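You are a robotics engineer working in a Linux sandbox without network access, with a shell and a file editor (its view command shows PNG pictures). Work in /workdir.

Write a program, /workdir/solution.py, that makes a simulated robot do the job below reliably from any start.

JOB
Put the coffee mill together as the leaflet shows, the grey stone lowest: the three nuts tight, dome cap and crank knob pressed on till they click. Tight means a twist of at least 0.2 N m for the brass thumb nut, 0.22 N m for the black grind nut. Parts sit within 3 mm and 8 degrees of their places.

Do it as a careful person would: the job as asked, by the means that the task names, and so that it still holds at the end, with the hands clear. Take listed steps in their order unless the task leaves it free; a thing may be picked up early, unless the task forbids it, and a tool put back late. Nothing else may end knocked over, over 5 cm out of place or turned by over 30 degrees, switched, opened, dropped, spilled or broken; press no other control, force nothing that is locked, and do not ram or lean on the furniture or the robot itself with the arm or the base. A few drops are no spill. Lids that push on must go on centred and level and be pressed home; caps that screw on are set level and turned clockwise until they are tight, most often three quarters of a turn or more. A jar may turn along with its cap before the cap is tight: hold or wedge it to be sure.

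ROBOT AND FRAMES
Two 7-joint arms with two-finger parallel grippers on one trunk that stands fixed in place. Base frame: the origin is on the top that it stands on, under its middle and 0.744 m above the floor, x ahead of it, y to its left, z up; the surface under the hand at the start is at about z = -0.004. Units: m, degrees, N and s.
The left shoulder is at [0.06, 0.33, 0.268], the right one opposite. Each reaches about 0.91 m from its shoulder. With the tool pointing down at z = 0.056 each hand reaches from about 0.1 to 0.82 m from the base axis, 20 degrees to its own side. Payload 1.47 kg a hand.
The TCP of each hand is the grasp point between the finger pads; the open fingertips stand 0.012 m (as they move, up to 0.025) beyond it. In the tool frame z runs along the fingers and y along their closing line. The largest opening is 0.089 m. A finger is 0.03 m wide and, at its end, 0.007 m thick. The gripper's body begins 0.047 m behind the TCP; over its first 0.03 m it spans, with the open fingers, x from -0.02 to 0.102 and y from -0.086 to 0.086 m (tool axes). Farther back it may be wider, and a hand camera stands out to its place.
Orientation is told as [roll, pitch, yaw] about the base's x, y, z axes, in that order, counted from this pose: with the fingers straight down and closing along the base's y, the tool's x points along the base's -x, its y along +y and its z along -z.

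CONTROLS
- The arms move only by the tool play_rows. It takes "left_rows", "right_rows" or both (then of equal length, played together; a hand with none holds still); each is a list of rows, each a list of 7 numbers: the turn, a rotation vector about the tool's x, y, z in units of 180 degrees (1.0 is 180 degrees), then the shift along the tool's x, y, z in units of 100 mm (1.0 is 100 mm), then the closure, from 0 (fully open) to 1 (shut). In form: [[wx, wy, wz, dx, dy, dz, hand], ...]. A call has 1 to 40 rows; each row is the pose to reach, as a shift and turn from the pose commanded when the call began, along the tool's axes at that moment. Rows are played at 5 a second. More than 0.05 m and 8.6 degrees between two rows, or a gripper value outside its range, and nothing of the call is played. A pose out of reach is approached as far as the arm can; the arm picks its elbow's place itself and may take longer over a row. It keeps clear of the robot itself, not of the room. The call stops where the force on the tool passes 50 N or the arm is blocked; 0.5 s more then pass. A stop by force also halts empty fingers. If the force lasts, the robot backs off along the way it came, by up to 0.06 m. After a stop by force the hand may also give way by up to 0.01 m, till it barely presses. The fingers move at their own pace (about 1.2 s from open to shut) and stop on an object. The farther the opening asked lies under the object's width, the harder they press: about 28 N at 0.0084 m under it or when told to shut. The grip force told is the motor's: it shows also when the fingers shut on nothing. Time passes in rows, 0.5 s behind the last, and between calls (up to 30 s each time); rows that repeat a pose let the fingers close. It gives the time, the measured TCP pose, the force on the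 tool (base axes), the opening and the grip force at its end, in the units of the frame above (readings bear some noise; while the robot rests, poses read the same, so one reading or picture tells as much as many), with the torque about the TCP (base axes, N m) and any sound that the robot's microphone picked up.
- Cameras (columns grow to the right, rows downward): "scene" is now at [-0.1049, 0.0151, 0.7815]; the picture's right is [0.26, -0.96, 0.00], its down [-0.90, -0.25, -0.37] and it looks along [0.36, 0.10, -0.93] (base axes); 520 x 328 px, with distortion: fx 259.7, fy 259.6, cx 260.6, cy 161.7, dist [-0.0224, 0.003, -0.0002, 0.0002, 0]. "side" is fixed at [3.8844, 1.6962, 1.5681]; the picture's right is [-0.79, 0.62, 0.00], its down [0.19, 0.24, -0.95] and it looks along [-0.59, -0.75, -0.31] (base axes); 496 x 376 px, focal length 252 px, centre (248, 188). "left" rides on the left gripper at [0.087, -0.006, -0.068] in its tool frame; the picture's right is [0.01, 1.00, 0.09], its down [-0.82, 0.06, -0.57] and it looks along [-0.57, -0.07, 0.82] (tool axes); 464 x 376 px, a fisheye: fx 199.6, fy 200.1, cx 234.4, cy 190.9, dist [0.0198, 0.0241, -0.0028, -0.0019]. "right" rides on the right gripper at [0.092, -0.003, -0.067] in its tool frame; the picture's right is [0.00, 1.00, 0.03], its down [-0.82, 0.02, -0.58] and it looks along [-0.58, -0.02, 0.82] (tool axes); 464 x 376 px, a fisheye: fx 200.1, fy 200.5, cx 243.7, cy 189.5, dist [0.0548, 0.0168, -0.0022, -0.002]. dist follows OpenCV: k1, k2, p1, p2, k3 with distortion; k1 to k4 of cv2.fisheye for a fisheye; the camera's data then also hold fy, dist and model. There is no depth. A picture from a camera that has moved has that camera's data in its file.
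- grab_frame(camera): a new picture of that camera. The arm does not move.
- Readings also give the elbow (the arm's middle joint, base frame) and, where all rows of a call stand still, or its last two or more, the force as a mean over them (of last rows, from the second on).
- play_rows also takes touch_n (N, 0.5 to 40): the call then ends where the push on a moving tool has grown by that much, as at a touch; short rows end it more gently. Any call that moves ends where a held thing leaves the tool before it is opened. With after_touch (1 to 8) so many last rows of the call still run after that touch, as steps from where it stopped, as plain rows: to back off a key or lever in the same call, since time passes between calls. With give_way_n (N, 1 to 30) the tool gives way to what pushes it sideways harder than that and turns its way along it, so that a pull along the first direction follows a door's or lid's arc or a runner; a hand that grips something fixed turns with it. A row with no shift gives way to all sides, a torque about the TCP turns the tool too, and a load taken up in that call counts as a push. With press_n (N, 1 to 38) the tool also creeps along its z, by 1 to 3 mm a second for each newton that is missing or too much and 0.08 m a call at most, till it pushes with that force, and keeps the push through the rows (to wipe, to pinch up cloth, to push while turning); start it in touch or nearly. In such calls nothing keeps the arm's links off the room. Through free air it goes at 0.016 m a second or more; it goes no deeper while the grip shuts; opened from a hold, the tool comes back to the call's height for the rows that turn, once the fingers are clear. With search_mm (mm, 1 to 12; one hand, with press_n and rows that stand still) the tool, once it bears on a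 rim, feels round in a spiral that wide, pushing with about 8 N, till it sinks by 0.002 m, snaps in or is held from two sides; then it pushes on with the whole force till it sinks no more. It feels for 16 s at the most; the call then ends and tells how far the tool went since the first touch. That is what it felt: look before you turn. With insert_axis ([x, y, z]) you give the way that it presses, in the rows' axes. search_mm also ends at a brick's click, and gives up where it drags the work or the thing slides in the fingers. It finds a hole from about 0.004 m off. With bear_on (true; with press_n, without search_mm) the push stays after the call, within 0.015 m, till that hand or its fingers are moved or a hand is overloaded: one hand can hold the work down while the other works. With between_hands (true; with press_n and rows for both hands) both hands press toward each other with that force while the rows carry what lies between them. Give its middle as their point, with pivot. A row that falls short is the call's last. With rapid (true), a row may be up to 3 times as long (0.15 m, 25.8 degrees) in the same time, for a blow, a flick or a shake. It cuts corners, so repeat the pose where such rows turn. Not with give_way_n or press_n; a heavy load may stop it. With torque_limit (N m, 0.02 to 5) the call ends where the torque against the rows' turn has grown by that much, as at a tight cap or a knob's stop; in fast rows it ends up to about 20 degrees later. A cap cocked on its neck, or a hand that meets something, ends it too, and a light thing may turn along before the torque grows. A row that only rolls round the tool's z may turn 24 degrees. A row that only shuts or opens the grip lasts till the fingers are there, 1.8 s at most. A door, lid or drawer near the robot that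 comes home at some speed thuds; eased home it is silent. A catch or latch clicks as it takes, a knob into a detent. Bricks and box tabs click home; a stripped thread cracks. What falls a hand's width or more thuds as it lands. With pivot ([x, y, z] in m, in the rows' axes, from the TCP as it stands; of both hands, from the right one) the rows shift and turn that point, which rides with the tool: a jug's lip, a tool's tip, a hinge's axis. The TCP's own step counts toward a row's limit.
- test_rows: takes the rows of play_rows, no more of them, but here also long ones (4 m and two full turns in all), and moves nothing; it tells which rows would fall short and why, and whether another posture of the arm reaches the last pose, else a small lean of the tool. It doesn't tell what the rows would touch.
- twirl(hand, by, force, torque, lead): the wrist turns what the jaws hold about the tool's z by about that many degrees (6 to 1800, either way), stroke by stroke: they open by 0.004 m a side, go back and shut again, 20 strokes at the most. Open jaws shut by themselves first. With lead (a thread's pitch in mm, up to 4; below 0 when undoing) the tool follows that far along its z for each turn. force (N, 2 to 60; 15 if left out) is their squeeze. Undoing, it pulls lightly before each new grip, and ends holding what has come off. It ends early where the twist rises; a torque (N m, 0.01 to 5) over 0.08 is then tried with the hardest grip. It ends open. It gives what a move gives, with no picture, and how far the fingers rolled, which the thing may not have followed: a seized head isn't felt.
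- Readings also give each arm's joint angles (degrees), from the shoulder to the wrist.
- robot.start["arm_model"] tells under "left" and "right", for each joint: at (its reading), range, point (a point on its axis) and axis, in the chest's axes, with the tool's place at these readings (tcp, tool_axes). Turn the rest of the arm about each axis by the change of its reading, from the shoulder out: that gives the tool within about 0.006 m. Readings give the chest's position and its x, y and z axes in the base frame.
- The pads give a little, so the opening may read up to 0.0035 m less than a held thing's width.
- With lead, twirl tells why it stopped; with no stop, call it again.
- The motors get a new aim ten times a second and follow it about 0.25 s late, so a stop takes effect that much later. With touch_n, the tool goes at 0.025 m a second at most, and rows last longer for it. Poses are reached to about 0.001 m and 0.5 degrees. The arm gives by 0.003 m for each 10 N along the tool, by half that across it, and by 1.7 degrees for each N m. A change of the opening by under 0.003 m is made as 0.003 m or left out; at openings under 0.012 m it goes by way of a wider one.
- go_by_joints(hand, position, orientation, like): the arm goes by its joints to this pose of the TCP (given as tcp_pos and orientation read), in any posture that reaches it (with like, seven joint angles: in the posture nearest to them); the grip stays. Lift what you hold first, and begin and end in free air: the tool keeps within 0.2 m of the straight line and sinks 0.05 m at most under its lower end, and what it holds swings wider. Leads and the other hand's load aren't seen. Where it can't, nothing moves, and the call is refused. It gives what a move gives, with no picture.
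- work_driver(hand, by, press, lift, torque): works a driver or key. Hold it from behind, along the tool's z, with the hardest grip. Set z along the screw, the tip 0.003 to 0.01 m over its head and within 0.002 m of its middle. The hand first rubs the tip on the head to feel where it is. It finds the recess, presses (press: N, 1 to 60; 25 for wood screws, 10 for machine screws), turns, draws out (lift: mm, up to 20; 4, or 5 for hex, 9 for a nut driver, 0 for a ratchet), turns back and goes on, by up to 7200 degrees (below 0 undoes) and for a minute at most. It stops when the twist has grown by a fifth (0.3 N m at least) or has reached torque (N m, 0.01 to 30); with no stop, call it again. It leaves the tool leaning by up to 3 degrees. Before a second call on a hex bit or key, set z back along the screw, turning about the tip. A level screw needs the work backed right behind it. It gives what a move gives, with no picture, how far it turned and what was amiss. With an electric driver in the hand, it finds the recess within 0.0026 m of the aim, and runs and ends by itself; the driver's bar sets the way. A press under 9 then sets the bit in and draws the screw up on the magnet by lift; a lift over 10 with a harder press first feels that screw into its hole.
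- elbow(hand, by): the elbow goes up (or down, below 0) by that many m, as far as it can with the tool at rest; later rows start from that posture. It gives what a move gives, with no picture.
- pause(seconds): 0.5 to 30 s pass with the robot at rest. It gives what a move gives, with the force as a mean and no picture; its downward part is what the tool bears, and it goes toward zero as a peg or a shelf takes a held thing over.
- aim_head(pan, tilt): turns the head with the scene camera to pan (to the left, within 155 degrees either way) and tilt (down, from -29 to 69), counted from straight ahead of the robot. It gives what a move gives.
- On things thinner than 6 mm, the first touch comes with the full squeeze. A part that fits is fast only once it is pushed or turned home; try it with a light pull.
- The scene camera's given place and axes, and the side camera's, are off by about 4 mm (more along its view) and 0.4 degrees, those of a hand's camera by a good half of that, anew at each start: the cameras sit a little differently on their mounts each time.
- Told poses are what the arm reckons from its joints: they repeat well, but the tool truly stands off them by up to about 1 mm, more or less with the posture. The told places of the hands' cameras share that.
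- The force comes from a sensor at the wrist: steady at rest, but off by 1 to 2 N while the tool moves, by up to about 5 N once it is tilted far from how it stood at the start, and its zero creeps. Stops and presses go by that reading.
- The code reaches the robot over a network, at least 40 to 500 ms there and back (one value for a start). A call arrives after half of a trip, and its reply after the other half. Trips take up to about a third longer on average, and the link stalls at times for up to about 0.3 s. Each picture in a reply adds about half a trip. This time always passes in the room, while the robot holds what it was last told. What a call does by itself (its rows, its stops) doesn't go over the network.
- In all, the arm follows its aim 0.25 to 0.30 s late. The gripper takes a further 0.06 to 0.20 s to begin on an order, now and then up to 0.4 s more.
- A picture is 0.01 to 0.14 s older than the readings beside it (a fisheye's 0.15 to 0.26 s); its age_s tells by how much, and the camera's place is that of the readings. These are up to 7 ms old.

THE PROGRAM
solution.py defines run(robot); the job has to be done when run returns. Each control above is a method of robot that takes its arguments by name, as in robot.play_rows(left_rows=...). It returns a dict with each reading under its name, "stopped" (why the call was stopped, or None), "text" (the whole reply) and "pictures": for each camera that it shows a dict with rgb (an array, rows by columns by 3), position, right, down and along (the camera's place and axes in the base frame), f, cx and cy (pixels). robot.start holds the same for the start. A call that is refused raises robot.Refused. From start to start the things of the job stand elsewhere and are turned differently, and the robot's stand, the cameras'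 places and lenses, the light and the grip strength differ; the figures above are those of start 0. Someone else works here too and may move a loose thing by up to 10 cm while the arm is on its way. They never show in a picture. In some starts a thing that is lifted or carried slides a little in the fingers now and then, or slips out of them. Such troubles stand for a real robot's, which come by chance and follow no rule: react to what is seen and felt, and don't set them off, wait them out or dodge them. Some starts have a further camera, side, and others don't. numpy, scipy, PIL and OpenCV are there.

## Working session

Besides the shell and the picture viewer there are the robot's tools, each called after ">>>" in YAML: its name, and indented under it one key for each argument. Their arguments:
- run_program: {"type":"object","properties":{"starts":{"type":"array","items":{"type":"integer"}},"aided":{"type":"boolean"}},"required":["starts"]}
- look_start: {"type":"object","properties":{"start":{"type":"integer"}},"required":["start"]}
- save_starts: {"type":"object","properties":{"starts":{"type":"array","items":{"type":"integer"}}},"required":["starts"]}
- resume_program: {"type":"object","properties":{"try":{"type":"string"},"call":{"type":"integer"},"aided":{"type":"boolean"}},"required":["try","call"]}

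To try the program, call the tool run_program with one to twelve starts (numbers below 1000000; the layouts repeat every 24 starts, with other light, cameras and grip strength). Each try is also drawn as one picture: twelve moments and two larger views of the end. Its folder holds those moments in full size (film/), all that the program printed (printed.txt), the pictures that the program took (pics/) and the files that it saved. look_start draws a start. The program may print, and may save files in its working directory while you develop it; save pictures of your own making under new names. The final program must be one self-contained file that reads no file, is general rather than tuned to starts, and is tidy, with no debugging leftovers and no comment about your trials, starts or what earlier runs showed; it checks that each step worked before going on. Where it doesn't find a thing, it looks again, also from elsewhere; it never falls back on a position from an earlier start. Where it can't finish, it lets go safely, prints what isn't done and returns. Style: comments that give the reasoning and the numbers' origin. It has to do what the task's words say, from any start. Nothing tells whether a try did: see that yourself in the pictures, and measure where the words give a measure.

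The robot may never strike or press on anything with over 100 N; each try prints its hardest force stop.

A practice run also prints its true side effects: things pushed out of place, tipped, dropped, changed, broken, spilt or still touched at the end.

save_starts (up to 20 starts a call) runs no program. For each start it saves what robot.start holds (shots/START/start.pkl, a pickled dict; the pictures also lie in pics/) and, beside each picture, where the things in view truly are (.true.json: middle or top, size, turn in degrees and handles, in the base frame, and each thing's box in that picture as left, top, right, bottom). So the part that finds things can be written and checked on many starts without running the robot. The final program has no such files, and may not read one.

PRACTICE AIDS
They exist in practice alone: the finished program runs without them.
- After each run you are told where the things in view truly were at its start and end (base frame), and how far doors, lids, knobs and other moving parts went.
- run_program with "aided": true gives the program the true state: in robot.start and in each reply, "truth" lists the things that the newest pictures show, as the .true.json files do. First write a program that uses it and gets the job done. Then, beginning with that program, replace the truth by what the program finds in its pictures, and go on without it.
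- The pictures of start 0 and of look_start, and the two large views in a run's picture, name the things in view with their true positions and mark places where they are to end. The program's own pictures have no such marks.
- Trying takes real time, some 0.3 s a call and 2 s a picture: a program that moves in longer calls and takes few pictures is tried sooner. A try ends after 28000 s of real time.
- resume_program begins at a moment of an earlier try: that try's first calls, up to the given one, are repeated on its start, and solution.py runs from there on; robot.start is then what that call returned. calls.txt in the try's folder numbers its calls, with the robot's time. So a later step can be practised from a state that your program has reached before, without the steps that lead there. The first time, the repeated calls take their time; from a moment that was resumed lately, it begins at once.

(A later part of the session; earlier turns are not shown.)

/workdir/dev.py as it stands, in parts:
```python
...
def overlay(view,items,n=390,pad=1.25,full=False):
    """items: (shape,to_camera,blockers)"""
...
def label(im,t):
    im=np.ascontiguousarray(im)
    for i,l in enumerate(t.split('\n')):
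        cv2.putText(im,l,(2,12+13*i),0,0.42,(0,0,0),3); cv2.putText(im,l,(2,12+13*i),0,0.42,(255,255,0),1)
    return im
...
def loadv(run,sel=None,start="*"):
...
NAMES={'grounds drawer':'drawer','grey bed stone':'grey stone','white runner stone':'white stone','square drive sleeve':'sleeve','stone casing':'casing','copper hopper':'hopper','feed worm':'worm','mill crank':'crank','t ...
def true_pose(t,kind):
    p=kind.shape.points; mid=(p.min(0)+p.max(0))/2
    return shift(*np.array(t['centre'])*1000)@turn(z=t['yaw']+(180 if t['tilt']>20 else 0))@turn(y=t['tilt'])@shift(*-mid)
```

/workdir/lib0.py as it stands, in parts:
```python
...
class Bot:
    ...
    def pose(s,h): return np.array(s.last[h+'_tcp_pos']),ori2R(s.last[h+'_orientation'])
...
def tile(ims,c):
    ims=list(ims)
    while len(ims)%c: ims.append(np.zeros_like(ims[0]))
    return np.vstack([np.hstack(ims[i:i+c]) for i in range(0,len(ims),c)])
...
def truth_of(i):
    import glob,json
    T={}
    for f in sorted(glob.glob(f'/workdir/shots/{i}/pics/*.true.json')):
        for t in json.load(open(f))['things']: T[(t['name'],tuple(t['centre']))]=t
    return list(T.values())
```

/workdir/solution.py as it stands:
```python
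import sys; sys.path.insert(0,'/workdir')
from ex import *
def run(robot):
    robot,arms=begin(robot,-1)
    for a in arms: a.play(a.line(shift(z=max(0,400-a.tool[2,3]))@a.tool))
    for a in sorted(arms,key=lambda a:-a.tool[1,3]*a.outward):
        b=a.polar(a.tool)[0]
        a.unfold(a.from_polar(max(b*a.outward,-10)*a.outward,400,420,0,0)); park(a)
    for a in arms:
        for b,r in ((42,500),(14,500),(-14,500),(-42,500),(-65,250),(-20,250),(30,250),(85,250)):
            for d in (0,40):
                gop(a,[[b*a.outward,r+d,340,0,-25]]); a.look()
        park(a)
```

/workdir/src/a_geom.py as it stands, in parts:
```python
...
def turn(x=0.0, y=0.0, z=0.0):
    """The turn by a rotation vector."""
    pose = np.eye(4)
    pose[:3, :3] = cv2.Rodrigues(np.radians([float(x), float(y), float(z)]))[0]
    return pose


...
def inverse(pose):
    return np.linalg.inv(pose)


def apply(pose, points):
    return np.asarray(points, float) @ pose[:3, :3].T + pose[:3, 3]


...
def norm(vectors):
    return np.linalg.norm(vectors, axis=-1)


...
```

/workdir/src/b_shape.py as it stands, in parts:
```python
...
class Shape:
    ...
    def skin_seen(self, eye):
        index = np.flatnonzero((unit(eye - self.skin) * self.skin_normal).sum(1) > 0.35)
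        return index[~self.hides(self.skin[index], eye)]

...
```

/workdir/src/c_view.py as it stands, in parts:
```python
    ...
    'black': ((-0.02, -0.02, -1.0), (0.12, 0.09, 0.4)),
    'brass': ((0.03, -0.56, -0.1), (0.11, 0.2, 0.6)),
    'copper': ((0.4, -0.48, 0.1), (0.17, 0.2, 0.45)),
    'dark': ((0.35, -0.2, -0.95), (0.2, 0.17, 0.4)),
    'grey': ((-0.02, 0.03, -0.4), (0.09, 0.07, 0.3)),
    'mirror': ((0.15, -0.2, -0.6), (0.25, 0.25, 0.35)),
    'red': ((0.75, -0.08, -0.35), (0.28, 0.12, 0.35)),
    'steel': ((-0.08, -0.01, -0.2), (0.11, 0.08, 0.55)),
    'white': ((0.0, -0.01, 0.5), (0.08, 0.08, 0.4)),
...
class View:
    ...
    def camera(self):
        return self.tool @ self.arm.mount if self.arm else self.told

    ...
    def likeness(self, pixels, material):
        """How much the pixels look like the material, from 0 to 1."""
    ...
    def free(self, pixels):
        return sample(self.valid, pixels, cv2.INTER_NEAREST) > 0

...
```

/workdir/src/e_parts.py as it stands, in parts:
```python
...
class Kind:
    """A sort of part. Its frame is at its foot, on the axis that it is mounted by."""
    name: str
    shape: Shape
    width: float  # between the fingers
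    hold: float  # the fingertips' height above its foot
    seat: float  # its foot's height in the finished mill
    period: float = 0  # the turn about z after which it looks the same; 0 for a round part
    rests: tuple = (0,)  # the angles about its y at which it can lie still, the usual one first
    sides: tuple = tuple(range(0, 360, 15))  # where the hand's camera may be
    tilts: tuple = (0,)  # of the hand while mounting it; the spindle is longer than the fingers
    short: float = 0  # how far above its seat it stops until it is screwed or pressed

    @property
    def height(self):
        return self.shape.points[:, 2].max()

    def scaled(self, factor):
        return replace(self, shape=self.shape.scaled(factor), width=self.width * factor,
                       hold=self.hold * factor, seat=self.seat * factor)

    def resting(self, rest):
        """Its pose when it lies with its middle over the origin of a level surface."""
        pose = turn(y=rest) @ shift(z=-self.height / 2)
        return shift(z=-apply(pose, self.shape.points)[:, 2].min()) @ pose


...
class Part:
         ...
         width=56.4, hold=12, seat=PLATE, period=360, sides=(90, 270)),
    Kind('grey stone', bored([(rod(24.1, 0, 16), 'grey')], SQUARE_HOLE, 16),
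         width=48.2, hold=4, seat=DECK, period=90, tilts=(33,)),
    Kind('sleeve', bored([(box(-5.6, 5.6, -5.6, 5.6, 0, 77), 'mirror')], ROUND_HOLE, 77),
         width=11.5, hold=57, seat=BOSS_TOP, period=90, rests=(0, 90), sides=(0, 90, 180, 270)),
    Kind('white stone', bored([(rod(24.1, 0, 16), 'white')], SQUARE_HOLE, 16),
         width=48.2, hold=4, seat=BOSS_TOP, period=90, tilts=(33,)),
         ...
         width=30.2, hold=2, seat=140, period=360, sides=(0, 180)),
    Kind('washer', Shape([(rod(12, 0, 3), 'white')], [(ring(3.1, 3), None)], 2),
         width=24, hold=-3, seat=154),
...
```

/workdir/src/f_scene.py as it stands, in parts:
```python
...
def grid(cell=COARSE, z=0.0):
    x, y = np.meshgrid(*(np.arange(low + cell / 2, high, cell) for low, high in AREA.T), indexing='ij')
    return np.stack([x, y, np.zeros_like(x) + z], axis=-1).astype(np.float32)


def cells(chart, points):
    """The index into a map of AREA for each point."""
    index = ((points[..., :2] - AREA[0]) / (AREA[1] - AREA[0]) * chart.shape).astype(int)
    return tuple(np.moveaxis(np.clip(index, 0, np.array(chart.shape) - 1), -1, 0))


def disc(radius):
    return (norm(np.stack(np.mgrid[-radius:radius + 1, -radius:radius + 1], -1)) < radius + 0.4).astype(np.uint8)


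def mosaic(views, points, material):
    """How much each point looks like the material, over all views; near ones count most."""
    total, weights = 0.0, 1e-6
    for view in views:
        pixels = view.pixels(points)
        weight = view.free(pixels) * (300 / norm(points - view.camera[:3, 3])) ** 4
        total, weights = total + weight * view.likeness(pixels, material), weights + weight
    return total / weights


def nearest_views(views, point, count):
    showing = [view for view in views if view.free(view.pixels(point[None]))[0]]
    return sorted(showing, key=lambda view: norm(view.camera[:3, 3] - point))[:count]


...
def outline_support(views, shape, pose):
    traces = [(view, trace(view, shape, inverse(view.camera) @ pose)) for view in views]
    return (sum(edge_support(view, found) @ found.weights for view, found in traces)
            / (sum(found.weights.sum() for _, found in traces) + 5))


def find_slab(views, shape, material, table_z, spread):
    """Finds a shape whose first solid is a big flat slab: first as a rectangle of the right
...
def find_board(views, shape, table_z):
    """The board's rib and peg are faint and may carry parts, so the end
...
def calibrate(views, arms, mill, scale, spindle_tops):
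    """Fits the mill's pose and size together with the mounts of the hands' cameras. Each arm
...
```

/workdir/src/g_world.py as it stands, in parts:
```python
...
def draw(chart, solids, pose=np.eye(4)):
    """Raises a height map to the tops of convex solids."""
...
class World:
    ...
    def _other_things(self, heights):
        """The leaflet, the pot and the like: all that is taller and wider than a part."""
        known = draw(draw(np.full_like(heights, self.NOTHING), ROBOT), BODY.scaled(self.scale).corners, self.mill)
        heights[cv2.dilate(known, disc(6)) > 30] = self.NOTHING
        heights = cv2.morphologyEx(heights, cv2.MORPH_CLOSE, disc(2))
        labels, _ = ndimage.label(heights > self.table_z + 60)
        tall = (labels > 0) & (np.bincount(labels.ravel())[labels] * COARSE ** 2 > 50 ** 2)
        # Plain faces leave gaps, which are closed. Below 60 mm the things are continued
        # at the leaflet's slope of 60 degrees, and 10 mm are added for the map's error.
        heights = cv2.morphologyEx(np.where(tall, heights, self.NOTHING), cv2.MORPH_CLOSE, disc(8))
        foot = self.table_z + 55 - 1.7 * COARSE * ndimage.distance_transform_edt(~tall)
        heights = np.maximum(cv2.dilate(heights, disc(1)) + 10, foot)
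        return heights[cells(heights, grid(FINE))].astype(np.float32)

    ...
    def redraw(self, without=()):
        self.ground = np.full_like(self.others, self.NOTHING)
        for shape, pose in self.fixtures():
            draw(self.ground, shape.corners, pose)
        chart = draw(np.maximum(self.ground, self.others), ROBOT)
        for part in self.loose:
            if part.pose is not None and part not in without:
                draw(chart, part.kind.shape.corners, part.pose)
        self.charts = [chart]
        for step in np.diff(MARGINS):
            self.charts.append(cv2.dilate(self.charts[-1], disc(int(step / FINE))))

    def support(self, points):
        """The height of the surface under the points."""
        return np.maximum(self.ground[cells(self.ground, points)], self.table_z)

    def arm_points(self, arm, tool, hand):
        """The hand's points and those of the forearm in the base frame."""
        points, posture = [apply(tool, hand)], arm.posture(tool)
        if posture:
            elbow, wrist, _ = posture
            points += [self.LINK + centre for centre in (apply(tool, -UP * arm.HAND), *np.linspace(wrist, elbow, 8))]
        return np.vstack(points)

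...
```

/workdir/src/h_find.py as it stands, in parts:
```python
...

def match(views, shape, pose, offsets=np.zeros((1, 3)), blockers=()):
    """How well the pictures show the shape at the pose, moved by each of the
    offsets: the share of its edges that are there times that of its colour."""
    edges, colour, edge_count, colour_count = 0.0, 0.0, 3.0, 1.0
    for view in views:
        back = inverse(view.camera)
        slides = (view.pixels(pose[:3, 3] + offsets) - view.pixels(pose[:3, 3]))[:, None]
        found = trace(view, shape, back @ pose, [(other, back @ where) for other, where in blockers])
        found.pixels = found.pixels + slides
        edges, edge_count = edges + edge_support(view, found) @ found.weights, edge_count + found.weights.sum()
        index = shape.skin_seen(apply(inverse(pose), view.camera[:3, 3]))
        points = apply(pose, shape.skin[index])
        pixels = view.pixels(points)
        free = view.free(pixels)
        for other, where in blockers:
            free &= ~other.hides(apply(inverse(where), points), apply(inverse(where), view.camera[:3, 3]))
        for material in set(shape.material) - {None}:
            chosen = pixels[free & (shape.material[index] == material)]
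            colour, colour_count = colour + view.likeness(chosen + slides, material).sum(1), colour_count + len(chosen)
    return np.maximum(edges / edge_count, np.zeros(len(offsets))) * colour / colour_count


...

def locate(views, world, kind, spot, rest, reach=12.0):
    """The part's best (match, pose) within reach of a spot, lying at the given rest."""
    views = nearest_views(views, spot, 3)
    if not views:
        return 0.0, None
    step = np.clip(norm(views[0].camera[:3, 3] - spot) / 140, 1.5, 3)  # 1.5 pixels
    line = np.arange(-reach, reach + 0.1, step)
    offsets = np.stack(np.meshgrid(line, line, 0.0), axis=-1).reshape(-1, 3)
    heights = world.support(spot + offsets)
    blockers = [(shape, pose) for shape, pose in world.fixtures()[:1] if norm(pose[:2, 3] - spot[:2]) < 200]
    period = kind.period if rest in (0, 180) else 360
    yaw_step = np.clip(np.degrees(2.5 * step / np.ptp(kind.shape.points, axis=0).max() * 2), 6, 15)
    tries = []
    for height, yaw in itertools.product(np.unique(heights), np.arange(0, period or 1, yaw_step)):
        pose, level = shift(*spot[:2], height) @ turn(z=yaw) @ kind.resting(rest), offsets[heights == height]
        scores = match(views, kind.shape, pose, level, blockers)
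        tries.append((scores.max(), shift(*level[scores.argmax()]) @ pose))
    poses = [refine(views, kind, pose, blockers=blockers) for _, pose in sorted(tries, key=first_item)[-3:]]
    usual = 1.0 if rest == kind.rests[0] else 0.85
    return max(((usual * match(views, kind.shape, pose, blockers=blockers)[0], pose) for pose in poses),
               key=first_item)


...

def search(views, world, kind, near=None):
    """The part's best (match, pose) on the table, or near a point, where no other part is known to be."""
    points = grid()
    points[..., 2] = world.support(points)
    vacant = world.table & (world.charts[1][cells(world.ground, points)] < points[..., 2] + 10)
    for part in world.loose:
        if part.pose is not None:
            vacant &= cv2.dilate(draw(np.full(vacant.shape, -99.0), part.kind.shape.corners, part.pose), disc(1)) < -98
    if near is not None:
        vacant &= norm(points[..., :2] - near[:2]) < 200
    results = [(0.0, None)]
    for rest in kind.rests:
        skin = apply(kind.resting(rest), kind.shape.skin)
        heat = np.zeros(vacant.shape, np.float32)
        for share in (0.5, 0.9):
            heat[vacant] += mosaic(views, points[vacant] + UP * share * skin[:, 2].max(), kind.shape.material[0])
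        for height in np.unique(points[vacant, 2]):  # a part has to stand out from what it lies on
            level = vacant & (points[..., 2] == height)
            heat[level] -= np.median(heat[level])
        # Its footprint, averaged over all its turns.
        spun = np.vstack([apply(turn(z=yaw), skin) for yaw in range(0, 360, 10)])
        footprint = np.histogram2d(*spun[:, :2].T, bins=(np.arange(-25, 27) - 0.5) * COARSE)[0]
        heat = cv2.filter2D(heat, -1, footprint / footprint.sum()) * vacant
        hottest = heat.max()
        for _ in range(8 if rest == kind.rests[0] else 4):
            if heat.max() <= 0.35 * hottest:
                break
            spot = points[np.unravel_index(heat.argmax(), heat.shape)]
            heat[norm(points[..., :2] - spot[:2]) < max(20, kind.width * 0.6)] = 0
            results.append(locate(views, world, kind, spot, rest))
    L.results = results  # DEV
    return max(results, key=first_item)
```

View /workdir/v/a.png

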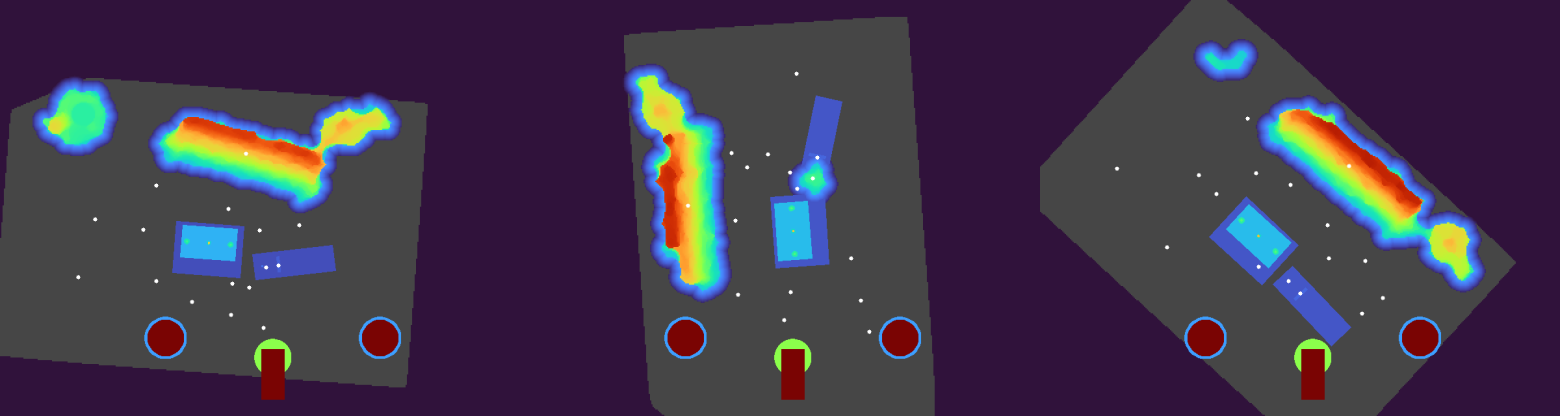

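```bash
cd /workdir && cat > ed.py <<'E'
def sub(f,*pairs):
    p=f'/workdir/src/{f}.py'; s=open(p).read()
    for a,b in zip(pairs[::2],pairs[1::2]):
        assert s.count(a)==1,(f,s.count(a),a); s=s.replace(a,b)
    open(p,'w').write(s)
def cut(f,a,b,new):
    p=f'/workdir/src/{f}.py'; s=open(p).read(); i=s.index(a); j=s.index(b,i) if b else len(s)
    open(p,'w').write(s[:i]+new+s[j:])
E
python - <<'E'
from ed import *
sub('g_world','''        labels, _ = ndimage.label(heights > self.table_z + 60)
        tall = (labels > 0) & (np.bincount(labels.ravel())[labels] * COARSE ** 2 > 50 ** 2)
''','''        labels, _ = ndimage.label(heights > self.table_z + 60)
        tall = (labels > 0) & ((np.bincount(labels.ravel())[labels] * COARSE ** 2 > 75 ** 2)
                               | np.isin(labels, labels[heights > self.table_z + 130]))
''','taller and wider than a part','taller or bulkier than a part',
'''    def arm_points(self''','''    def shows(self, view, points):
        """Which points are in the picture with nothing tall in front of them."""
        shown = view.free(view.pixels(points))
        for share in np.arange(0.06, 0.95, 0.06):
            ray = points + (view.camera[:3, 3] - points) * share
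            shown &= self.fixed[cells(self.fixed, ray)] < ray[..., 2]
        return shown

    def arm_points(self''',
'''        chart = draw(np.maximum(self.ground, self.others), ROBOT)
''','''        self.fixed = draw(np.maximum(self.ground, self.others), ROBOT)
        chart = self.fixed.copy()
''')
cut('f_scene','def mosaic','def nearest_views','''def mosaic(views, points, material, shown=None):
    """How much each point looks like the material, over the views that show it. Near ones
    count most, and what is only seen from over a metre away fades."""
    total, weights = 0.0, 1.0
    for k, view in enumerate(views):
        pixels = view.pixels(points)
        weight = (view.free(pixels) if shown is None else shown[k]) * (1000 / norm(points - view.camera[:3, 3])) ** 4
        total, weights = total + weight * view.likeness(pixels, material), weights + weight
    return total / weights


''')
sub('h_find','''    views = nearest_views(views, spot, 3)
''','''    views = nearest_views([view for view in views if world.shows(view, spot[None] + UP * 8)[0]], spot, 3)
''','''    results = [(0.0, None)]
''','''    shown = [world.shows(view, points[vacant] + UP * 8) for view in views]
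    results = [(0.0, None)]
''','''            heat[vacant] += mosaic(views, points[vacant] + UP * share * skin[:, 2].max(), kind.shape.material[0])
''','''            heat[vacant] += mosaic(views, points[vacant] + UP * share * skin[:, 2].max(),
                                   kind.shape.material[0], shown)
''')
E
python t1.py | grep -v '^calib\|^slab\|^board'
```

```text
7.230601072311401
100 hopper 79/28, drawer 59/15, crank 63/22, casing 58/13, grey s 58/38, white  80/17, grind  61/24, knob 35/18, thumb  84/24, thumb  35/24 BAD(d3 l90 y87), washer 13/13 BAD(d425 l0 y0), worm 25/25 BAD(d254 l90 y-31), spacer 76/10, cap 63/14, sleeve 30/30 BAD(d355 l90 y26)
41.202972650527954
6.547534465789795
104 hopper 60/13, drawer 64/10, crank 69/14, casing 58/12, grey s 61/18, white  70/27, grind  21/21 BAD(d623 l0 y0), knob 42/11, thumb  80/15, thumb  71/15, washer 84/27, worm 17/17 BAD(d483 l90 y32), spacer 73/9, cap 64/14, sleeve 14/14 BAD(d785 l90 y30)
41.198118448257446
7.040539741516113
113 hopper 68/25, drawer 62/17, crank 68/10, casing 62/11, grey s 62/14, white  80/14, grind  19/19 BAD(d815 l0 y-0), knob 34/12, thumb  82/16, thumb  16/16 BAD(d395 l0 y0), washer 36/36 BAD(d597 l0 y-0), worm 21/21 BAD(d390 l90 y9), spacer 67/9, cap 12/12 BAD(d362 l0 y-0), sleeve 16/16 BAD(d740 l0 y-26)
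41.513550758361816
```

```bash
cd /workdir && python - <<'E'
from ed import *
sub('h_find','''        hottest = heat.max()
''','''        hottest = heat.max()
        if rest == kind.rests[0]: L.heat = heat.copy()  # DEV
''')
E
cat > t3.py <<'E'
from t1 import *
st=113
V,arms=loadv(23,start=st); A_=list(arms.values())
q,M,s=find_slab(V[::2],BODY,'dark',-4,(15,15,4,5,.04))
s=calibrate(nearest_views(V[::2],M[:3,3],8),A_,M,s,{a:{100:-8,104:-6,113:-7.5}[st]+192*s for a in A_})
W=World(V,A_[0].mill,s); W.board=find_board(V[::2],BOARD.scaled(s),W.table_z); W.redraw(); V=V[::2]
K={k.name:k.scaled(s) for k in KINDS}; ims=[]
for t in lib0.truth_of(st%24):
    n=NAMES.get(t['name'])
    if n in('grind nut','washer','worm','cap','sleeve') or (n=='thumb nut' and t['centre'][2]>.005):
        k=K[n]; P=true_pose(t,k); search(V,W,k); i,j=cells(L.heat,P[:3,3]); vs=nearest_views(V,P[:3,3],3)
        print(n,L.heat[i,j],L.heat.max(),match(vs,k.shape,P),outline_support(vs,k.shape,P),locate(V,W,k,P[:3,3],0)[0],[W.shows(v,P[None,:3,3]+UP*8) for v in vs])
        ims+=[overlay(v,[(k.shape,inverse(v.camera)@P)],200,1.6) for v in vs]+[cv2.resize(np.dstack([np.clip(L.heat*250,0,255).astype(np.uint8)[::-1,::-1]]*3),(200,200))]
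wr('v/a.png',tile(ims,8))
E
python t3.py | grep -v '^calib\|^slab\|^board'
```

```text
sleeve 0.3632165 1.6498533 [0.45] 0.5536204789214726 0.48494378971412466 [array([ True]), array([ True]), array([ True])]
worm 1.0154554 1.8403168 [0.28] 0.4695297580118747 0.4221306640854123 [array([ True]), array([ True]), array([ True])]
washer 0.9515591 1.873383 [0.81] 0.8244155315185492 0.8359249230700863 [array([ True]), array([ True]), array([ True])]
thumb nut 0.39740086 1.7500954 [0.57] 0.6289852551853711 0.8056284975107231 [array([ True]), array([ True]), array([ True])]
grind nut 1.0731093 1.6201406 [0.58] 0.7526425951329445 0.5659054749773548 [array([ True]), array([ True]), array([ True])]
cap 1.5417411 1.8295947 [0.54] 0.6120478845304296 0.5694458741393007 [array([ True]), array([ True]), array([ True])]
```

View /workdir/v/a.png

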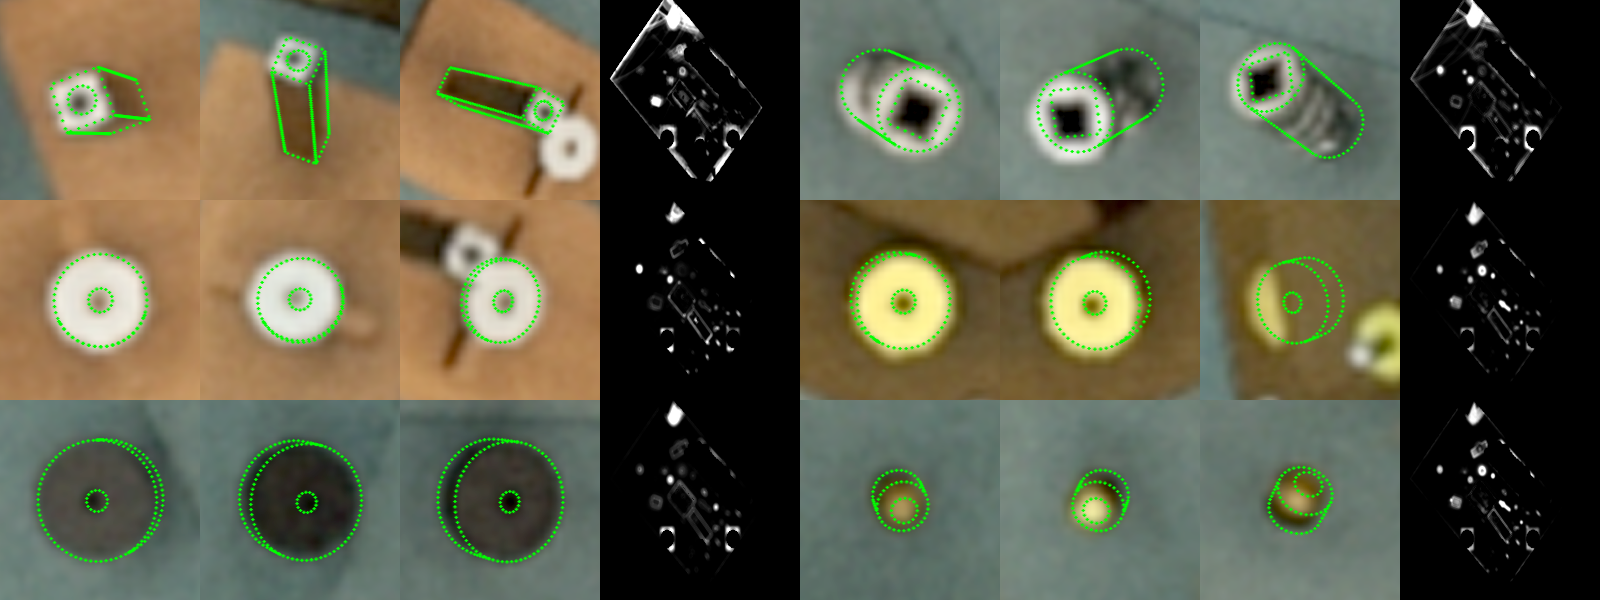

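```bash
cd /workdir && python - <<'E'
from ed import *
import re
sub('c_view',"'brass': ((0.03, -0.56, -0.1), (0.11, 0.2, 0.6))","'brass': ((0.03, -0.55, 0.0), (0.11, 0.2, 0.7))","'steel': ((-0.08, -0.01, -0.2), (0.11, 0.08, 0.55))","'steel': ((-0.05, -0.01, 0.1), (0.11, 0.08, 0.7))")
p='/workdir/src/e_parts.py'; s=open(p).read()
for n,t in {'thumb nut':'brass','drawer':'wood','grey stone':'grey','sleeve':'white','white stone':'white','casing':'brass','hopper':'copper','worm':'steel','crank':'brass','washer':'white','spacer':'red','grind nut':'black','cap':'brass','knob':'dark'}.items():
    s=s.replace(f"Kind('{n}', ",f"Kind('{n}', '{t}',\n         ")
s=s.replace("    name: str\n","    name: str\n    tint: str  # as seen from above\n")
open(p,'w').write(s)
cut('h_find','        skin = apply(kind.resting','            spot = points','''        skin = apply(kind.resting(rest), kind.shape.skin)
        heat = np.zeros(vacant.shape, np.float32)
        for height in (skin[:, 2].mean(), skin[:, 2].max()):
            heat[world.table] += mosaic(views, points[world.table] + UP * height, kind.tint, shown) / 2
        # Its colour has to fill its footprint, averaged over all its turns, and to end there.
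        spun = np.vstack([apply(turn(z=yaw), skin) for yaw in range(0, 360, 10)])
        footprint = np.histogram2d(*spun[:, :2].T, bins=(np.arange(-28, 30) - 0.5) * COARSE)[0]
        rim = ndimage.binary_dilation(footprint, disc(3)) & ~ndimage.binary_dilation(footprint)
        heat = cv2.filter2D(heat, -1, footprint / footprint.sum() - rim / rim.sum()) * vacant
        for _ in range(16 if rest == kind.rests[0] else 5):
            if heat.max() < 0.02 or max(results, key=first_item)[0] > PLAIN_MATCH:
                break
''')
sub('h_find','points[vacant] + UP * 8','points[world.table] + UP * 8','''

def match(''','''
# A part scores 0.35 to 0.85 where it lies; other things seldom come to 0.3.
WEAK_MATCH, PLAIN_MATCH = 0.22, 0.55


def match(''')
E
python t1.py | grep -v '^calib\|^slab\|^board'
```

```text
7.4128217697143555
100 hopper 79/30, drawer 59/21, crank 63/4, casing 66/0, grey s 58/0, white  80/0, grind  61/0, knob 35/20, thumb  85/0, thumb  36/35 BAD(d3 l90 y87), washer 86/0, worm 26/26 BAD(d252 l90 y-39), spacer 76/0, cap 63/0, sleeve 26/26 BAD(d248 l90 y11)
39.635600566864014
7.420144319534302
104 hopper 66/26, drawer 64/0, crank 70/0, casing 58/0, grey s 61/0, white  70/0, grind  71/29, knob 42/21, thumb  72/0, thumb  83/0, washer 84/0, worm 33/33 BAD(d607 l90 y-11), spacer 73/0, cap 64/0, sleeve 23/23 BAD(d634 l0 y-34)
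37.419551372528076
7.3380396366119385
113 hopper 68/33, drawer 62/0, crank 18/18 BAD(d361 l0 y170), casing 70/0, grey s 62/0, white  80/0, grind  57/25, knob 34/19, thumb  87/0, thumb  52/52 BAD(d202 l0 y-0), washer 84/0, worm 43/29, spacer 67/0, cap 58/0, sleeve 49/22
52.96561884880066
```

```bash
cd /workdir && python - <<'E'
from ed import *
sub('h_find','def locate(views, world, kind, spot, rest, reach=12.0):','def locate(views, world, kind, spot, rest):','within reach of a spot','close to a spot','''    line = np.arange(-reach, reach + 0.1, step)
''','''    radius = norm(apply(kind.resting(rest), kind.shape.points)[:, :2]).max()
    line = np.arange(-1, 1.01, step / max(12, radius / 3)) * max(12, radius / 3)
''','np.degrees(2.5 * step / np.ptp(kind.shape.points, axis=0).max() * 2)','np.degrees(2.5 * step / radius)')
E
cat > t3.py <<'E'
from t1 import *
ims=[]
for st in (100,104):
  V,arms=loadv(23,start=st); A_=list(arms.values())
  q,M,s=find_slab(V[::2],BODY,'dark',-4,(15,15,4,5,.04))
  s=calibrate(nearest_views(V[::2],M[:3,3],8),A_,M,s,{a:{100:-8,104:-6,113:-7.5}[st]+192*s for a in A_})
  W=World(V,A_[0].mill,s); W.board=find_board(V[::2],BOARD.scaled(s),W.table_z); W.redraw(); V=V[::2]
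  K={k.name:k.scaled(s) for k in KINDS}
  for t in lib0.truth_of(st%24):
    n=NAMES.get(t['name'])
    if n in('worm','sleeve'):
        k=K[n]; P=true_pose(t,k); search(V,W,k); i,j=cells(L.heat,P[:3,3]); vs=nearest_views(V,P[:3,3],3)
        print(n,L.heat[i,j],L.heat[i-2:i+3,j-2:j+3].max(),L.heat.max(),match(vs,k.shape,P),outline_support(vs,k.shape,P),locate(V,W,k,P[:3,3],0)[0],[W.shows(v,P[None,:3,3]+UP*8) for v in vs])
        ims+=[overlay(v,[(k.shape,inverse(v.camera)@P)],200,1.6) for v in vs]+[cv2.resize(np.dstack([np.clip(L.heat*500,0,255).astype(np.uint8)[::-1,::-1]]*3),(200,200))]
wr('v/a.png',tile(ims,8))
E
python t3.py | grep -v '^calib\|^slab\|^board'
```

```text
Traceback (most recent call last):
  File "/workdir/t3.py", line 12, in <module>
    k=K[n]; P=true_pose(t,k); search(V,W,k); i,j=cells(L.heat,P[:3,3]); vs=nearest_views(V,P[:3,3],3)
                                                       ^^^^^^
AttributeError: type object 'L' has no attribute 'heat'
```

View /workdir/v/a.png

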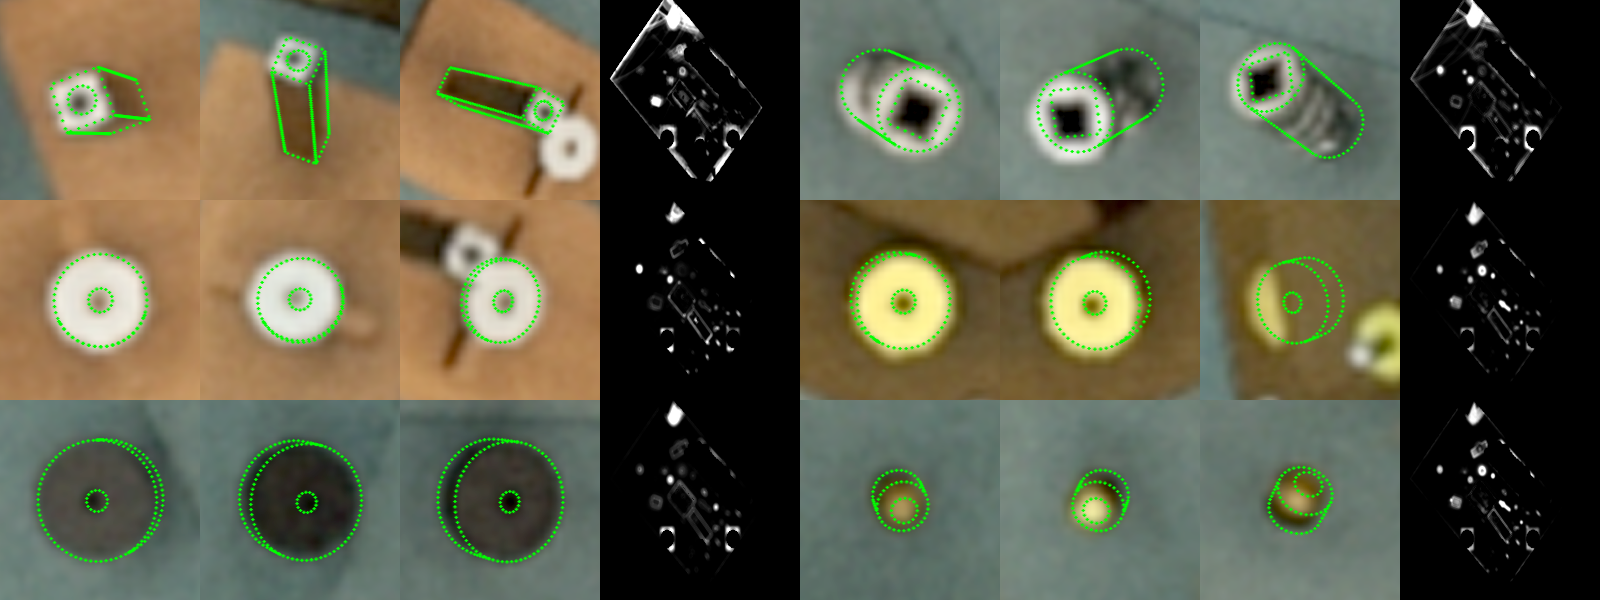

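```bash
cd /workdir && python - <<'E'
from ed import *
sub('h_find','''        for _ in range(16 if''','''        if rest == kind.rests[0]: L.heat = heat.copy()  # DEV
        for _ in range(16 if''')
E
python t3.py | grep -v '^calib\|^slab\|^board'
```

```text
sleeve 0.19035007 0.21492578 0.59896624 [0.38] 0.4683796930778667 0.40285357000546607 [array([ True]), array([ True]), array([ True])]
worm 0.40445006 0.4262451 0.49259278 [0.16] 0.5238059947820357 0.19556397189868552 [array([ True]), array([ True]), array([False])]
sleeve 0.2439891 0.2439891 0.68438 [0.31] 0.5483265621115126 0.3611323176635003 [array([ True]), array([ True]), array([ True])]
worm 0.55831337 0.55831337 0.55831337 [0.31] 0.6777531314535783 0.30965988690371016 [array([ True]), array([ True]), array([ True])]
```

View /workdir/v/a.png

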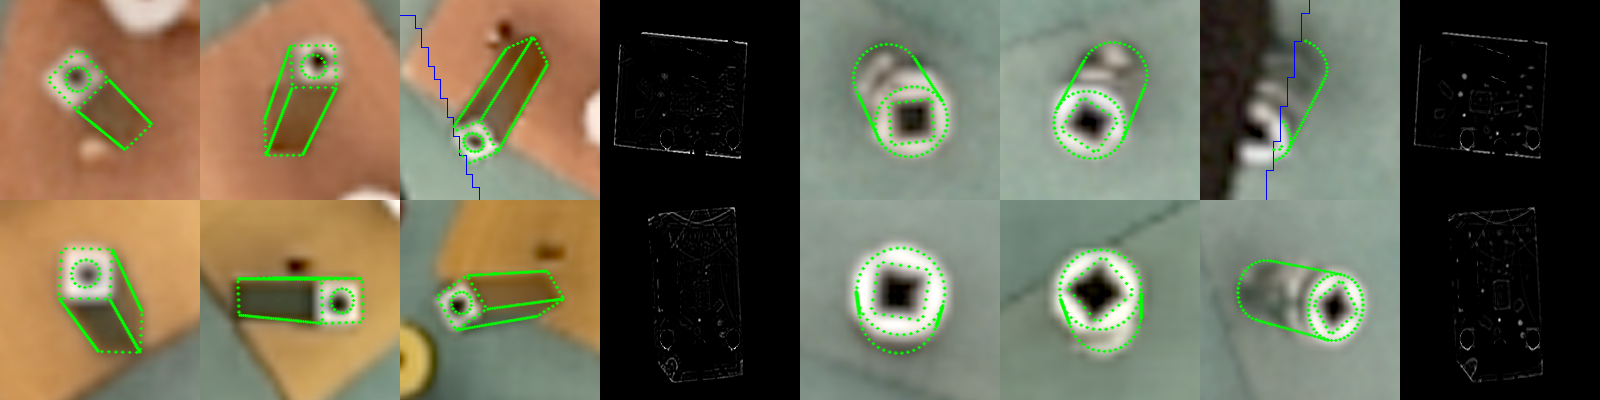

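```bash
cd /workdir && python - <<'E'
from ed import *
import re
sub('c_view',"    'mirror': ((0.15, -0.2, -0.6), (0.25, 0.25, 0.35)),\n","","'steel': ((-0.05, -0.01, 0.1), (0.11, 0.08, 0.7))","'steel': ((0.0, -0.01, 0.5), (0.1, 0.1, 0.3))")
p='/workdir/src/e_parts.py'; s=open(p).read()
s=re.sub(r"Kind\(('[a-z ]+'), '[a-z]+',\n         ",r"Kind(\1, ",s).replace("    tint: str  # as seen from above\n","").replace("'mirror'","'steel'").replace("rod(12, 0, 3), 'white'","rod(12, 0, 3), 'steel'")
open(p,'w').write(s)
cut('h_find','        skin = apply(kind.resting','        if rest == kind.rests[0]: L.heat','''        skin = apply(kind.resting(rest), kind.shape.skin[kind.shape.skin_seen(kind.resting(rest)[2, :3] * 1e4)])
        heat = np.zeros(vacant.shape, np.float32)
        heat[area] = mosaic(views, points[area] + UP * np.median(skin[:, 2]), kind.shape.material[0], shown)
        # Its colour has to fill its footprint, averaged over all its turns, and to end there.
        spun = np.vstack([apply(turn(z=yaw), skin) for yaw in range(0, 360, 10)])
        footprint = np.histogram2d(*spun[:, :2].T, bins=(np.arange(-28, 30) - 0.5) * COARSE)[0]
        rim = ndimage.binary_dilation(footprint, disc(3)) & ~ndimage.binary_dilation(footprint, disc(2))
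        heat = cv2.filter2D(heat, -1, footprint / footprint.sum())
        heat = (heat - cv2.dilate(heat, rim.astype(np.uint8))) * vacant
''')
sub('h_find','    shown = [world.shows(view, points[world.table] + UP * 8)','    area = cv2.dilate(vacant.astype(np.uint8), disc(8)) > 0\n    shown = [world.shows(view, points[area] + UP * 8)',
'''        free = view.free(pixels)
''','''        # Steel mirrors the light above; its flanks show whatever is around.
        free = view.free(pixels) & ((shape.material[index] != 'steel') | (shape.skin_normal[index] @ pose[2, :3] > 0.9))
''','usual = 1.0 if rest == kind.rests[0] else 0.85','usual = 1.0 if rest == kind.rests[0] else 0.8')
E
python t1.py | grep -v '^calib\|^slab\|^board'
```

```text
7.006672143936157Traceback (most recent call last):
  File "/workdir/t1.py", line 23, in <module>
    evaluate(V[::2],W,st,s); print(time.time()-t0)
    ~~~~~~~~^^^^^^^^^^^^^^^
  File "/workdir/t1.py", line 11, in evaluate
    t=min(tp,key=lambda t:norm(t.middle-p.middle)); rival=max([r[0] for r in L.results[1:] if d(r[1])>12]+[0])
  File "/workdir/t1.py", line 11, in <lambda>
    t=min(tp,key=lambda t:norm(t.middle-p.middle)); rival=max([r[0] for r in L.results[1:] if d(r[1])>12]+[0])
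                                        ^^^^^^^^
  File "/workdir/src/e_parts.py", line 80, in middle
    return apply(self.pose, UP * self.kind.height / 2)
  File "/workdir/src/a_geom.py", line 42, in apply
    return np.asarray(points, float) @ pose[:3, :3].T + pose[:3, 3]
                                       ~~~~^^^^^^^^
TypeError: 'NoneType' object is not subscriptable
```

```bash
cd /workdir && sed -i 's/heat = (heat - cv2.dilate/heat = (heat - 0.7 * cv2.dilate/' src/h_find.py && python - <<'E'
s=open('t1.py').read()
s=s.replace("        tp=[","        if p.pose is None: out.append(p.kind.name+' NONE'); continue\n        tp=[").replace("if d(r[1])>12]","if r[1] is not None and d(r[1])>12]")
open('t1.py','w').write(s)
E
python t1.py | grep -v '^calib\|^slab\|^board'
```

```text
7.032354831695557
100 hopper 79/31, drawer 59/18, crank 63/5, casing 66/0, grey s 58/0, white  80/0, grind  61/0, knob 35/20, thumb  85/0, thumb  37/35 BAD(d4 l0 y95), washer 87/0, worm 40/16, spacer 76/0, cap 63/0, sleeve 31/23
61.46370339393616
6.727311611175537
104 hopper 66/26, drawer 64/14, crank 70/10, casing 58/0, grey s 61/0, white  70/27, grind  71/0, knob 42/12, thumb  72/0, thumb  83/0, washer 86/0, worm 55/0, spacer 73/0, cap 64/0, sleeve 47/34
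60.26786422729492
7.278967618942261
113 hopper 68/33, drawer 62/18, crank 28/28 BAD(d197 l0 y102), casing 70/0, grey s 62/0, white  80/0, grind  57/0, knob 34/19, thumb  87/0, thumb  58/58 BAD(d201 l0 y-0), washer 83/0, worm 52/30, spacer 67/0, cap 58/0, sleeve 51/26
113.5309808254242
```

```bash
cd /workdir && python - <<'E'
from ed import *
cut('h_find','def search(',None,'''def likely_spots(views, world, kind, rest, points, vacant, shown):
    """Spots where the part's colour fills its width and ends there, the likeliest first."""
    skin = apply(kind.resting(rest), kind.shape.skin[kind.shape.skin_seen(kind.resting(rest)[2, :3] * 1e4)])
    heat = np.zeros(vacant.shape, np.float32)
    heat[world.table] = mosaic(views, points[world.table] + UP * np.median(skin[:, 2]), kind.shape.material[0], shown)
    for height in np.unique(points[vacant, 2]):  # it has to stand out from what it lies on
        level = points[..., 2] == height
        heat[level] -= np.median(heat[level & vacant]) * (np.count_nonzero(level) > 200)
    spun = np.vstack([apply(turn(z=yaw), skin[norm(skin[:, :2]) < 0.55 * kind.width]) for yaw in range(0, 360, 10)])
    core = np.histogram2d(*spun[:, :2].T, bins=(np.arange(-14, 16) - 0.5) * COARSE)[0]
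    rim = (ndimage.binary_dilation(core, disc(3)) & ~ndimage.binary_dilation(core, disc(2))).astype(np.uint8)
    # The rim's brightest point counts too, so that lines such as the table's edge drop out.
    heat = (cv2.filter2D(heat, -1, core / core.sum() - 0.3 * rim / rim.sum())
            - 0.5 * cv2.dilate(cv2.filter2D(heat, -1, core / core.sum()), rim)) * vacant
    while heat.max() > 0.01:
        spot = points[np.unravel_index(heat.argmax(), heat.shape)]
        heat[norm(points[..., :2] - spot[:2]) < max(20, kind.width * 0.6)] = 0
        yield spot


def search(views, world, kind, near=None):
    """The part's best (match, pose) on the table, or near a point, where no other part is known to be."""
    points = grid()
    points[..., 2] = world.support(points)
    vacant = world.table & (world.fixed[cells(world.fixed, points)] < points[..., 2] + 20)
    taken = np.full(vacant.shape, world.NOTHING)
    for part in world.loose:
        if part.pose is not None:
            draw(taken, part.kind.shape.corners, part.pose)
    vacant &= cv2.dilate(taken, disc(1)) == world.NOTHING
    if near is not None:
        vacant &= norm(points[..., :2] - near[:2]) < 200
    shown = [world.shows(view, points[world.table] + UP * 8) for view in views]
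    best = 0.0, None
    L.results = []  # DEV
    for rest in kind.rests:
        spots = likely_spots(views, world, kind, rest, points, vacant, shown)
        for count, spot in zip(range(16 if rest == kind.rests[0] else 5), spots):
            if best[0] > PLAIN_MATCH - 0.03 * count:  # the less likely the spots, the sooner content
                break
            score, pose = locate(views, world, kind, spot, rest)
            L.results.append((score, pose))  # DEV
            if score > best[0] and vacant[cells(vacant, Part(kind, pose).middle)]:
                best = score, pose
    return best
''')
E
sed -i 's/L.results\[1:\]/L.results/' t1.py; python t1.py | grep -v '^calib\|^slab\|^board'
```

```text
7.147995471954346
100 hopper 79/0, drawer 60/0, crank 63/10, casing 66/0, grey s 58/0, white  80/0, grind  61/0, knob 35/15, thumb  85/0, thumb  37/35 BAD(d4 l0 y95), washer 87/0, worm 40/22, spacer 76/0, cap 63/0, sleeve 31/22
32.486851930618286
6.524255752563477
104 hopper 66/25, drawer 64/0, crank 70/18, casing 58/0, grey s 61/0, white  70/27, grind  71/0, knob 42/12, thumb  83/0, thumb  72/0, washer 86/0, worm 55/0, spacer 73/0, cap 64/0, sleeve 47/12
35.270036458969116
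6.996863126754761
113 hopper 68/24, drawer 62/0, crank 71/8, casing 70/0, grey s 62/0, white  80/0, grind  57/0, knob 34/15, thumb  87/0, thumb  17/21 BAD(d395 l0 y-0), washer 83/0, worm 52/16, spacer 67/0, cap 40/40 BAD(d378 l0 y0), sleeve 51/13
35.79587435722351
```

```bash
cd /workdir && python - <<'E'
from ed import *
sub('c_view',"    'copper':","    'lit brass': ((0.05, -0.48, 0.6), (0.11, 0.2, 0.22)),\n    'copper':")
sub('h_find','''    heat[world.table] = mosaic(views, points[world.table] + UP * np.median(skin[:, 2]), kind.shape.material[0], shown)
''','''    tints = ('brass', 'lit brass') if kind.shape.material[0] == 'brass' else kind.shape.material[:1]
    for tint in tints:
        heat[world.table] += mosaic(views, points[world.table] + UP * np.median(skin[:, 2]), tint, shown)
''','PLAIN_MATCH - 0.03 * count','PLAIN_MATCH - 0.02 * count')
E
python t1.py | grep -v '^calib\|^slab\|^board'
```

```text
7.081695079803467
100 hopper 79/0, drawer 60/0, crank 63/10, casing 66/0, grey s 58/0, white  80/0, grind  61/0, knob 35/18, thumb  85/0, thumb  35/35 BAD(d124 l0 y-0), washer 24/24 BAD(d541 l0 y0), worm 40/22, spacer 76/0, cap 63/44, sleeve 31/22
35.622652769088745
6.770293951034546
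104 hopper 66/25, drawer 64/0, crank 70/18, casing 58/0, grey s 61/0, white  70/27, grind  71/0, knob 42/12, thumb  83/0, thumb  72/0, washer 86/0, worm 55/0, spacer 73/0, cap 64/0, sleeve 47/13
39.09434795379639
6.951042175292969
113 hopper 68/24, drawer 62/0, crank 71/8, casing 62/0, grey s 62/0, white  80/0, grind  57/0, knob 34/16, thumb  87/0, thumb  85/0, washer 83/0, worm 52/16, spacer 67/0, cap 58/0, sleeve 51/13
35.978002071380615
```

```bash
cd /workdir && grep -h "drawer" -A14 runs/012_start13/solution.py | head -40; grep -h -o "'stopped': [^,]*\|stopped[^|]*" runs/0{16,17,18,19,20,21,22}*/log.txt | cut -c1-150 | sed 's/[0-9.]\+/N/g' | sort | uniq -c | sort -rn | head -12; grep -h "search_mm" runs/02[012]*/log.txt | cut -c1-520 | head -3
```

```text
    H,k=pick(a,'drawer',shift(449,181,-4.2)@turn(z=174)@shift(y=10),-90,0,12,28,rel=True,extra=14)
    home=M@shift(0,FRONT+38.3,PLATE)
    T=lambda y,z: home@shift(0,y,z)@inverse(H)
    go(a,T(-86,40)); a.look()
    a.play(a.line(T(-86,-3),3),touch_n=3); log('floor',(inverse(home)@a.tool@H)[:3,3])
    a.play([T(-86,5),T(-86,1)]); a.look()
    a.play(a.line(T(-32,1),5),touch_n=6); log('in',(inverse(home)@a.tool@H)[:3,3]); a.look()
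    grip(a,70); a.play(a.line(T(-90,1))); grip(a,0); a.look()
    a.play(a.line(T(-30,1),4),touch_n=10); log('home',(inverse(home)@a.tool)[:3,3]); a.look()
    a.play(a.line(T(-70,10))); a.closure=0; a.play(a.line(T(-70,70))); a.look()
    H,k=pick(a,'grey stone',shift(362,251,-4.2)@turn(z=77),20,33,1.5,10)
    for n in range(4):
        target=M@shift(z=DECK)@turn(z=90*n); log(n,a.polar(target@inverse(H)))
    target=min([M@shift(z=DECK)@turn(z=90*n) for n in range(4)],key=lambda t:abs(wrap(side_and_tilt(t@inverse(H))[0]+2.7)))
    H=put(a,k,H,target,140,-1); keep(H=H,target=target)
     22 stopped in row N (right hand): the force on the tool changed by as much as was asked; the commanded pose now lies on the row's line, as far along as t
     18 stopped in row N (left hand): the force on the tool changed by as much as was asked; the commanded pose now lies on the row's line, as far along as t
     10 stopped in row N (right hand): the force on the tool changed by as much as was asked; the commanded pose now lies on the row's line, as far along as 
      6 stopped in row N (right hand): it sank and bears again, or is held from two sides; the commanded pose is now the measured one
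      4 stopped in row N (right hand): the torque grew by the amount asked; the commanded pose is now the measured one
      1 stopped: the twist at the wrist rose to the torque asked for
      1 stopped in row N (right hand): the held thing left the tool; the commanded pose is now the measured one
      1 stopped in row N (right hand): the force on the tool passed its limit at N N (the readings are from after the stop); the commanded pose is now the me
      1 stopped in row N (left hand): the force on the tool changed by as much as was asked; the commanded pose now lies on the row's line, as far along as th
      1 stopped in row N (left hand): it sank and bears again, or is held from two sides; the commanded pose is now the measured one
   #59 t109.8 r100 play_rows {'right_rows': 3, 'press_n': 6, 'search_mm': 3, 'insert_axis': [0.02, 0.01, 1.0]} p[348.2  85.2 153.2] o[ -0.5  -0.5 -89.8] w12.0 g28.0 F[-0.1 -0.6  0.6] T[-0.01  0.03  0.  ] j[33, 13, 23, 115, -6, 54, -30] the right tool went since the first touch: [-0.0002, -0.0004, -0.0002] | stopped in row 3 (right hand): it sank and bears again, or is held from two sides; the commanded pose is now the measured one
   #117 t207.9 r224 play_rows {'left_rows': 3, 'press_n': 6, 'search_mm': 3, 'insert_axis': [0.56, -0.0, 0.83]} p[357.7  85.3  93. ] o[ -0.3 -34.  179.6] w55.6 g28.1 F[-1.3 -0.3  6.4] T[-0.11  0.19 -0.05] j[17, 19, 14, 118, 12, 74, 24] the left tool went since the first touch: [-0.0013, 0.0, -0.0007]
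   #27 t685.2 r32 play_rows {'right_rows': 3, 'press_n': 6, 'search_mm': 3, 'insert_axis': [-0.0, -0.0, 1.0]} p[347.7  85.2 178.8] o[   0.     0.5 -125.9] w14.9 g27.7 F[-0.4 -0.1  0. ] T[ 0.01 -0.06  0.01] j[36, 10, 20, 114, -4, 56, 4] the right tool went since the first touch: [-0.0009, -0.001, -0.0346] | stopped in row 3 (right hand): it sank and bears again, or is held from two sides; the commanded pose is now the measured one
```

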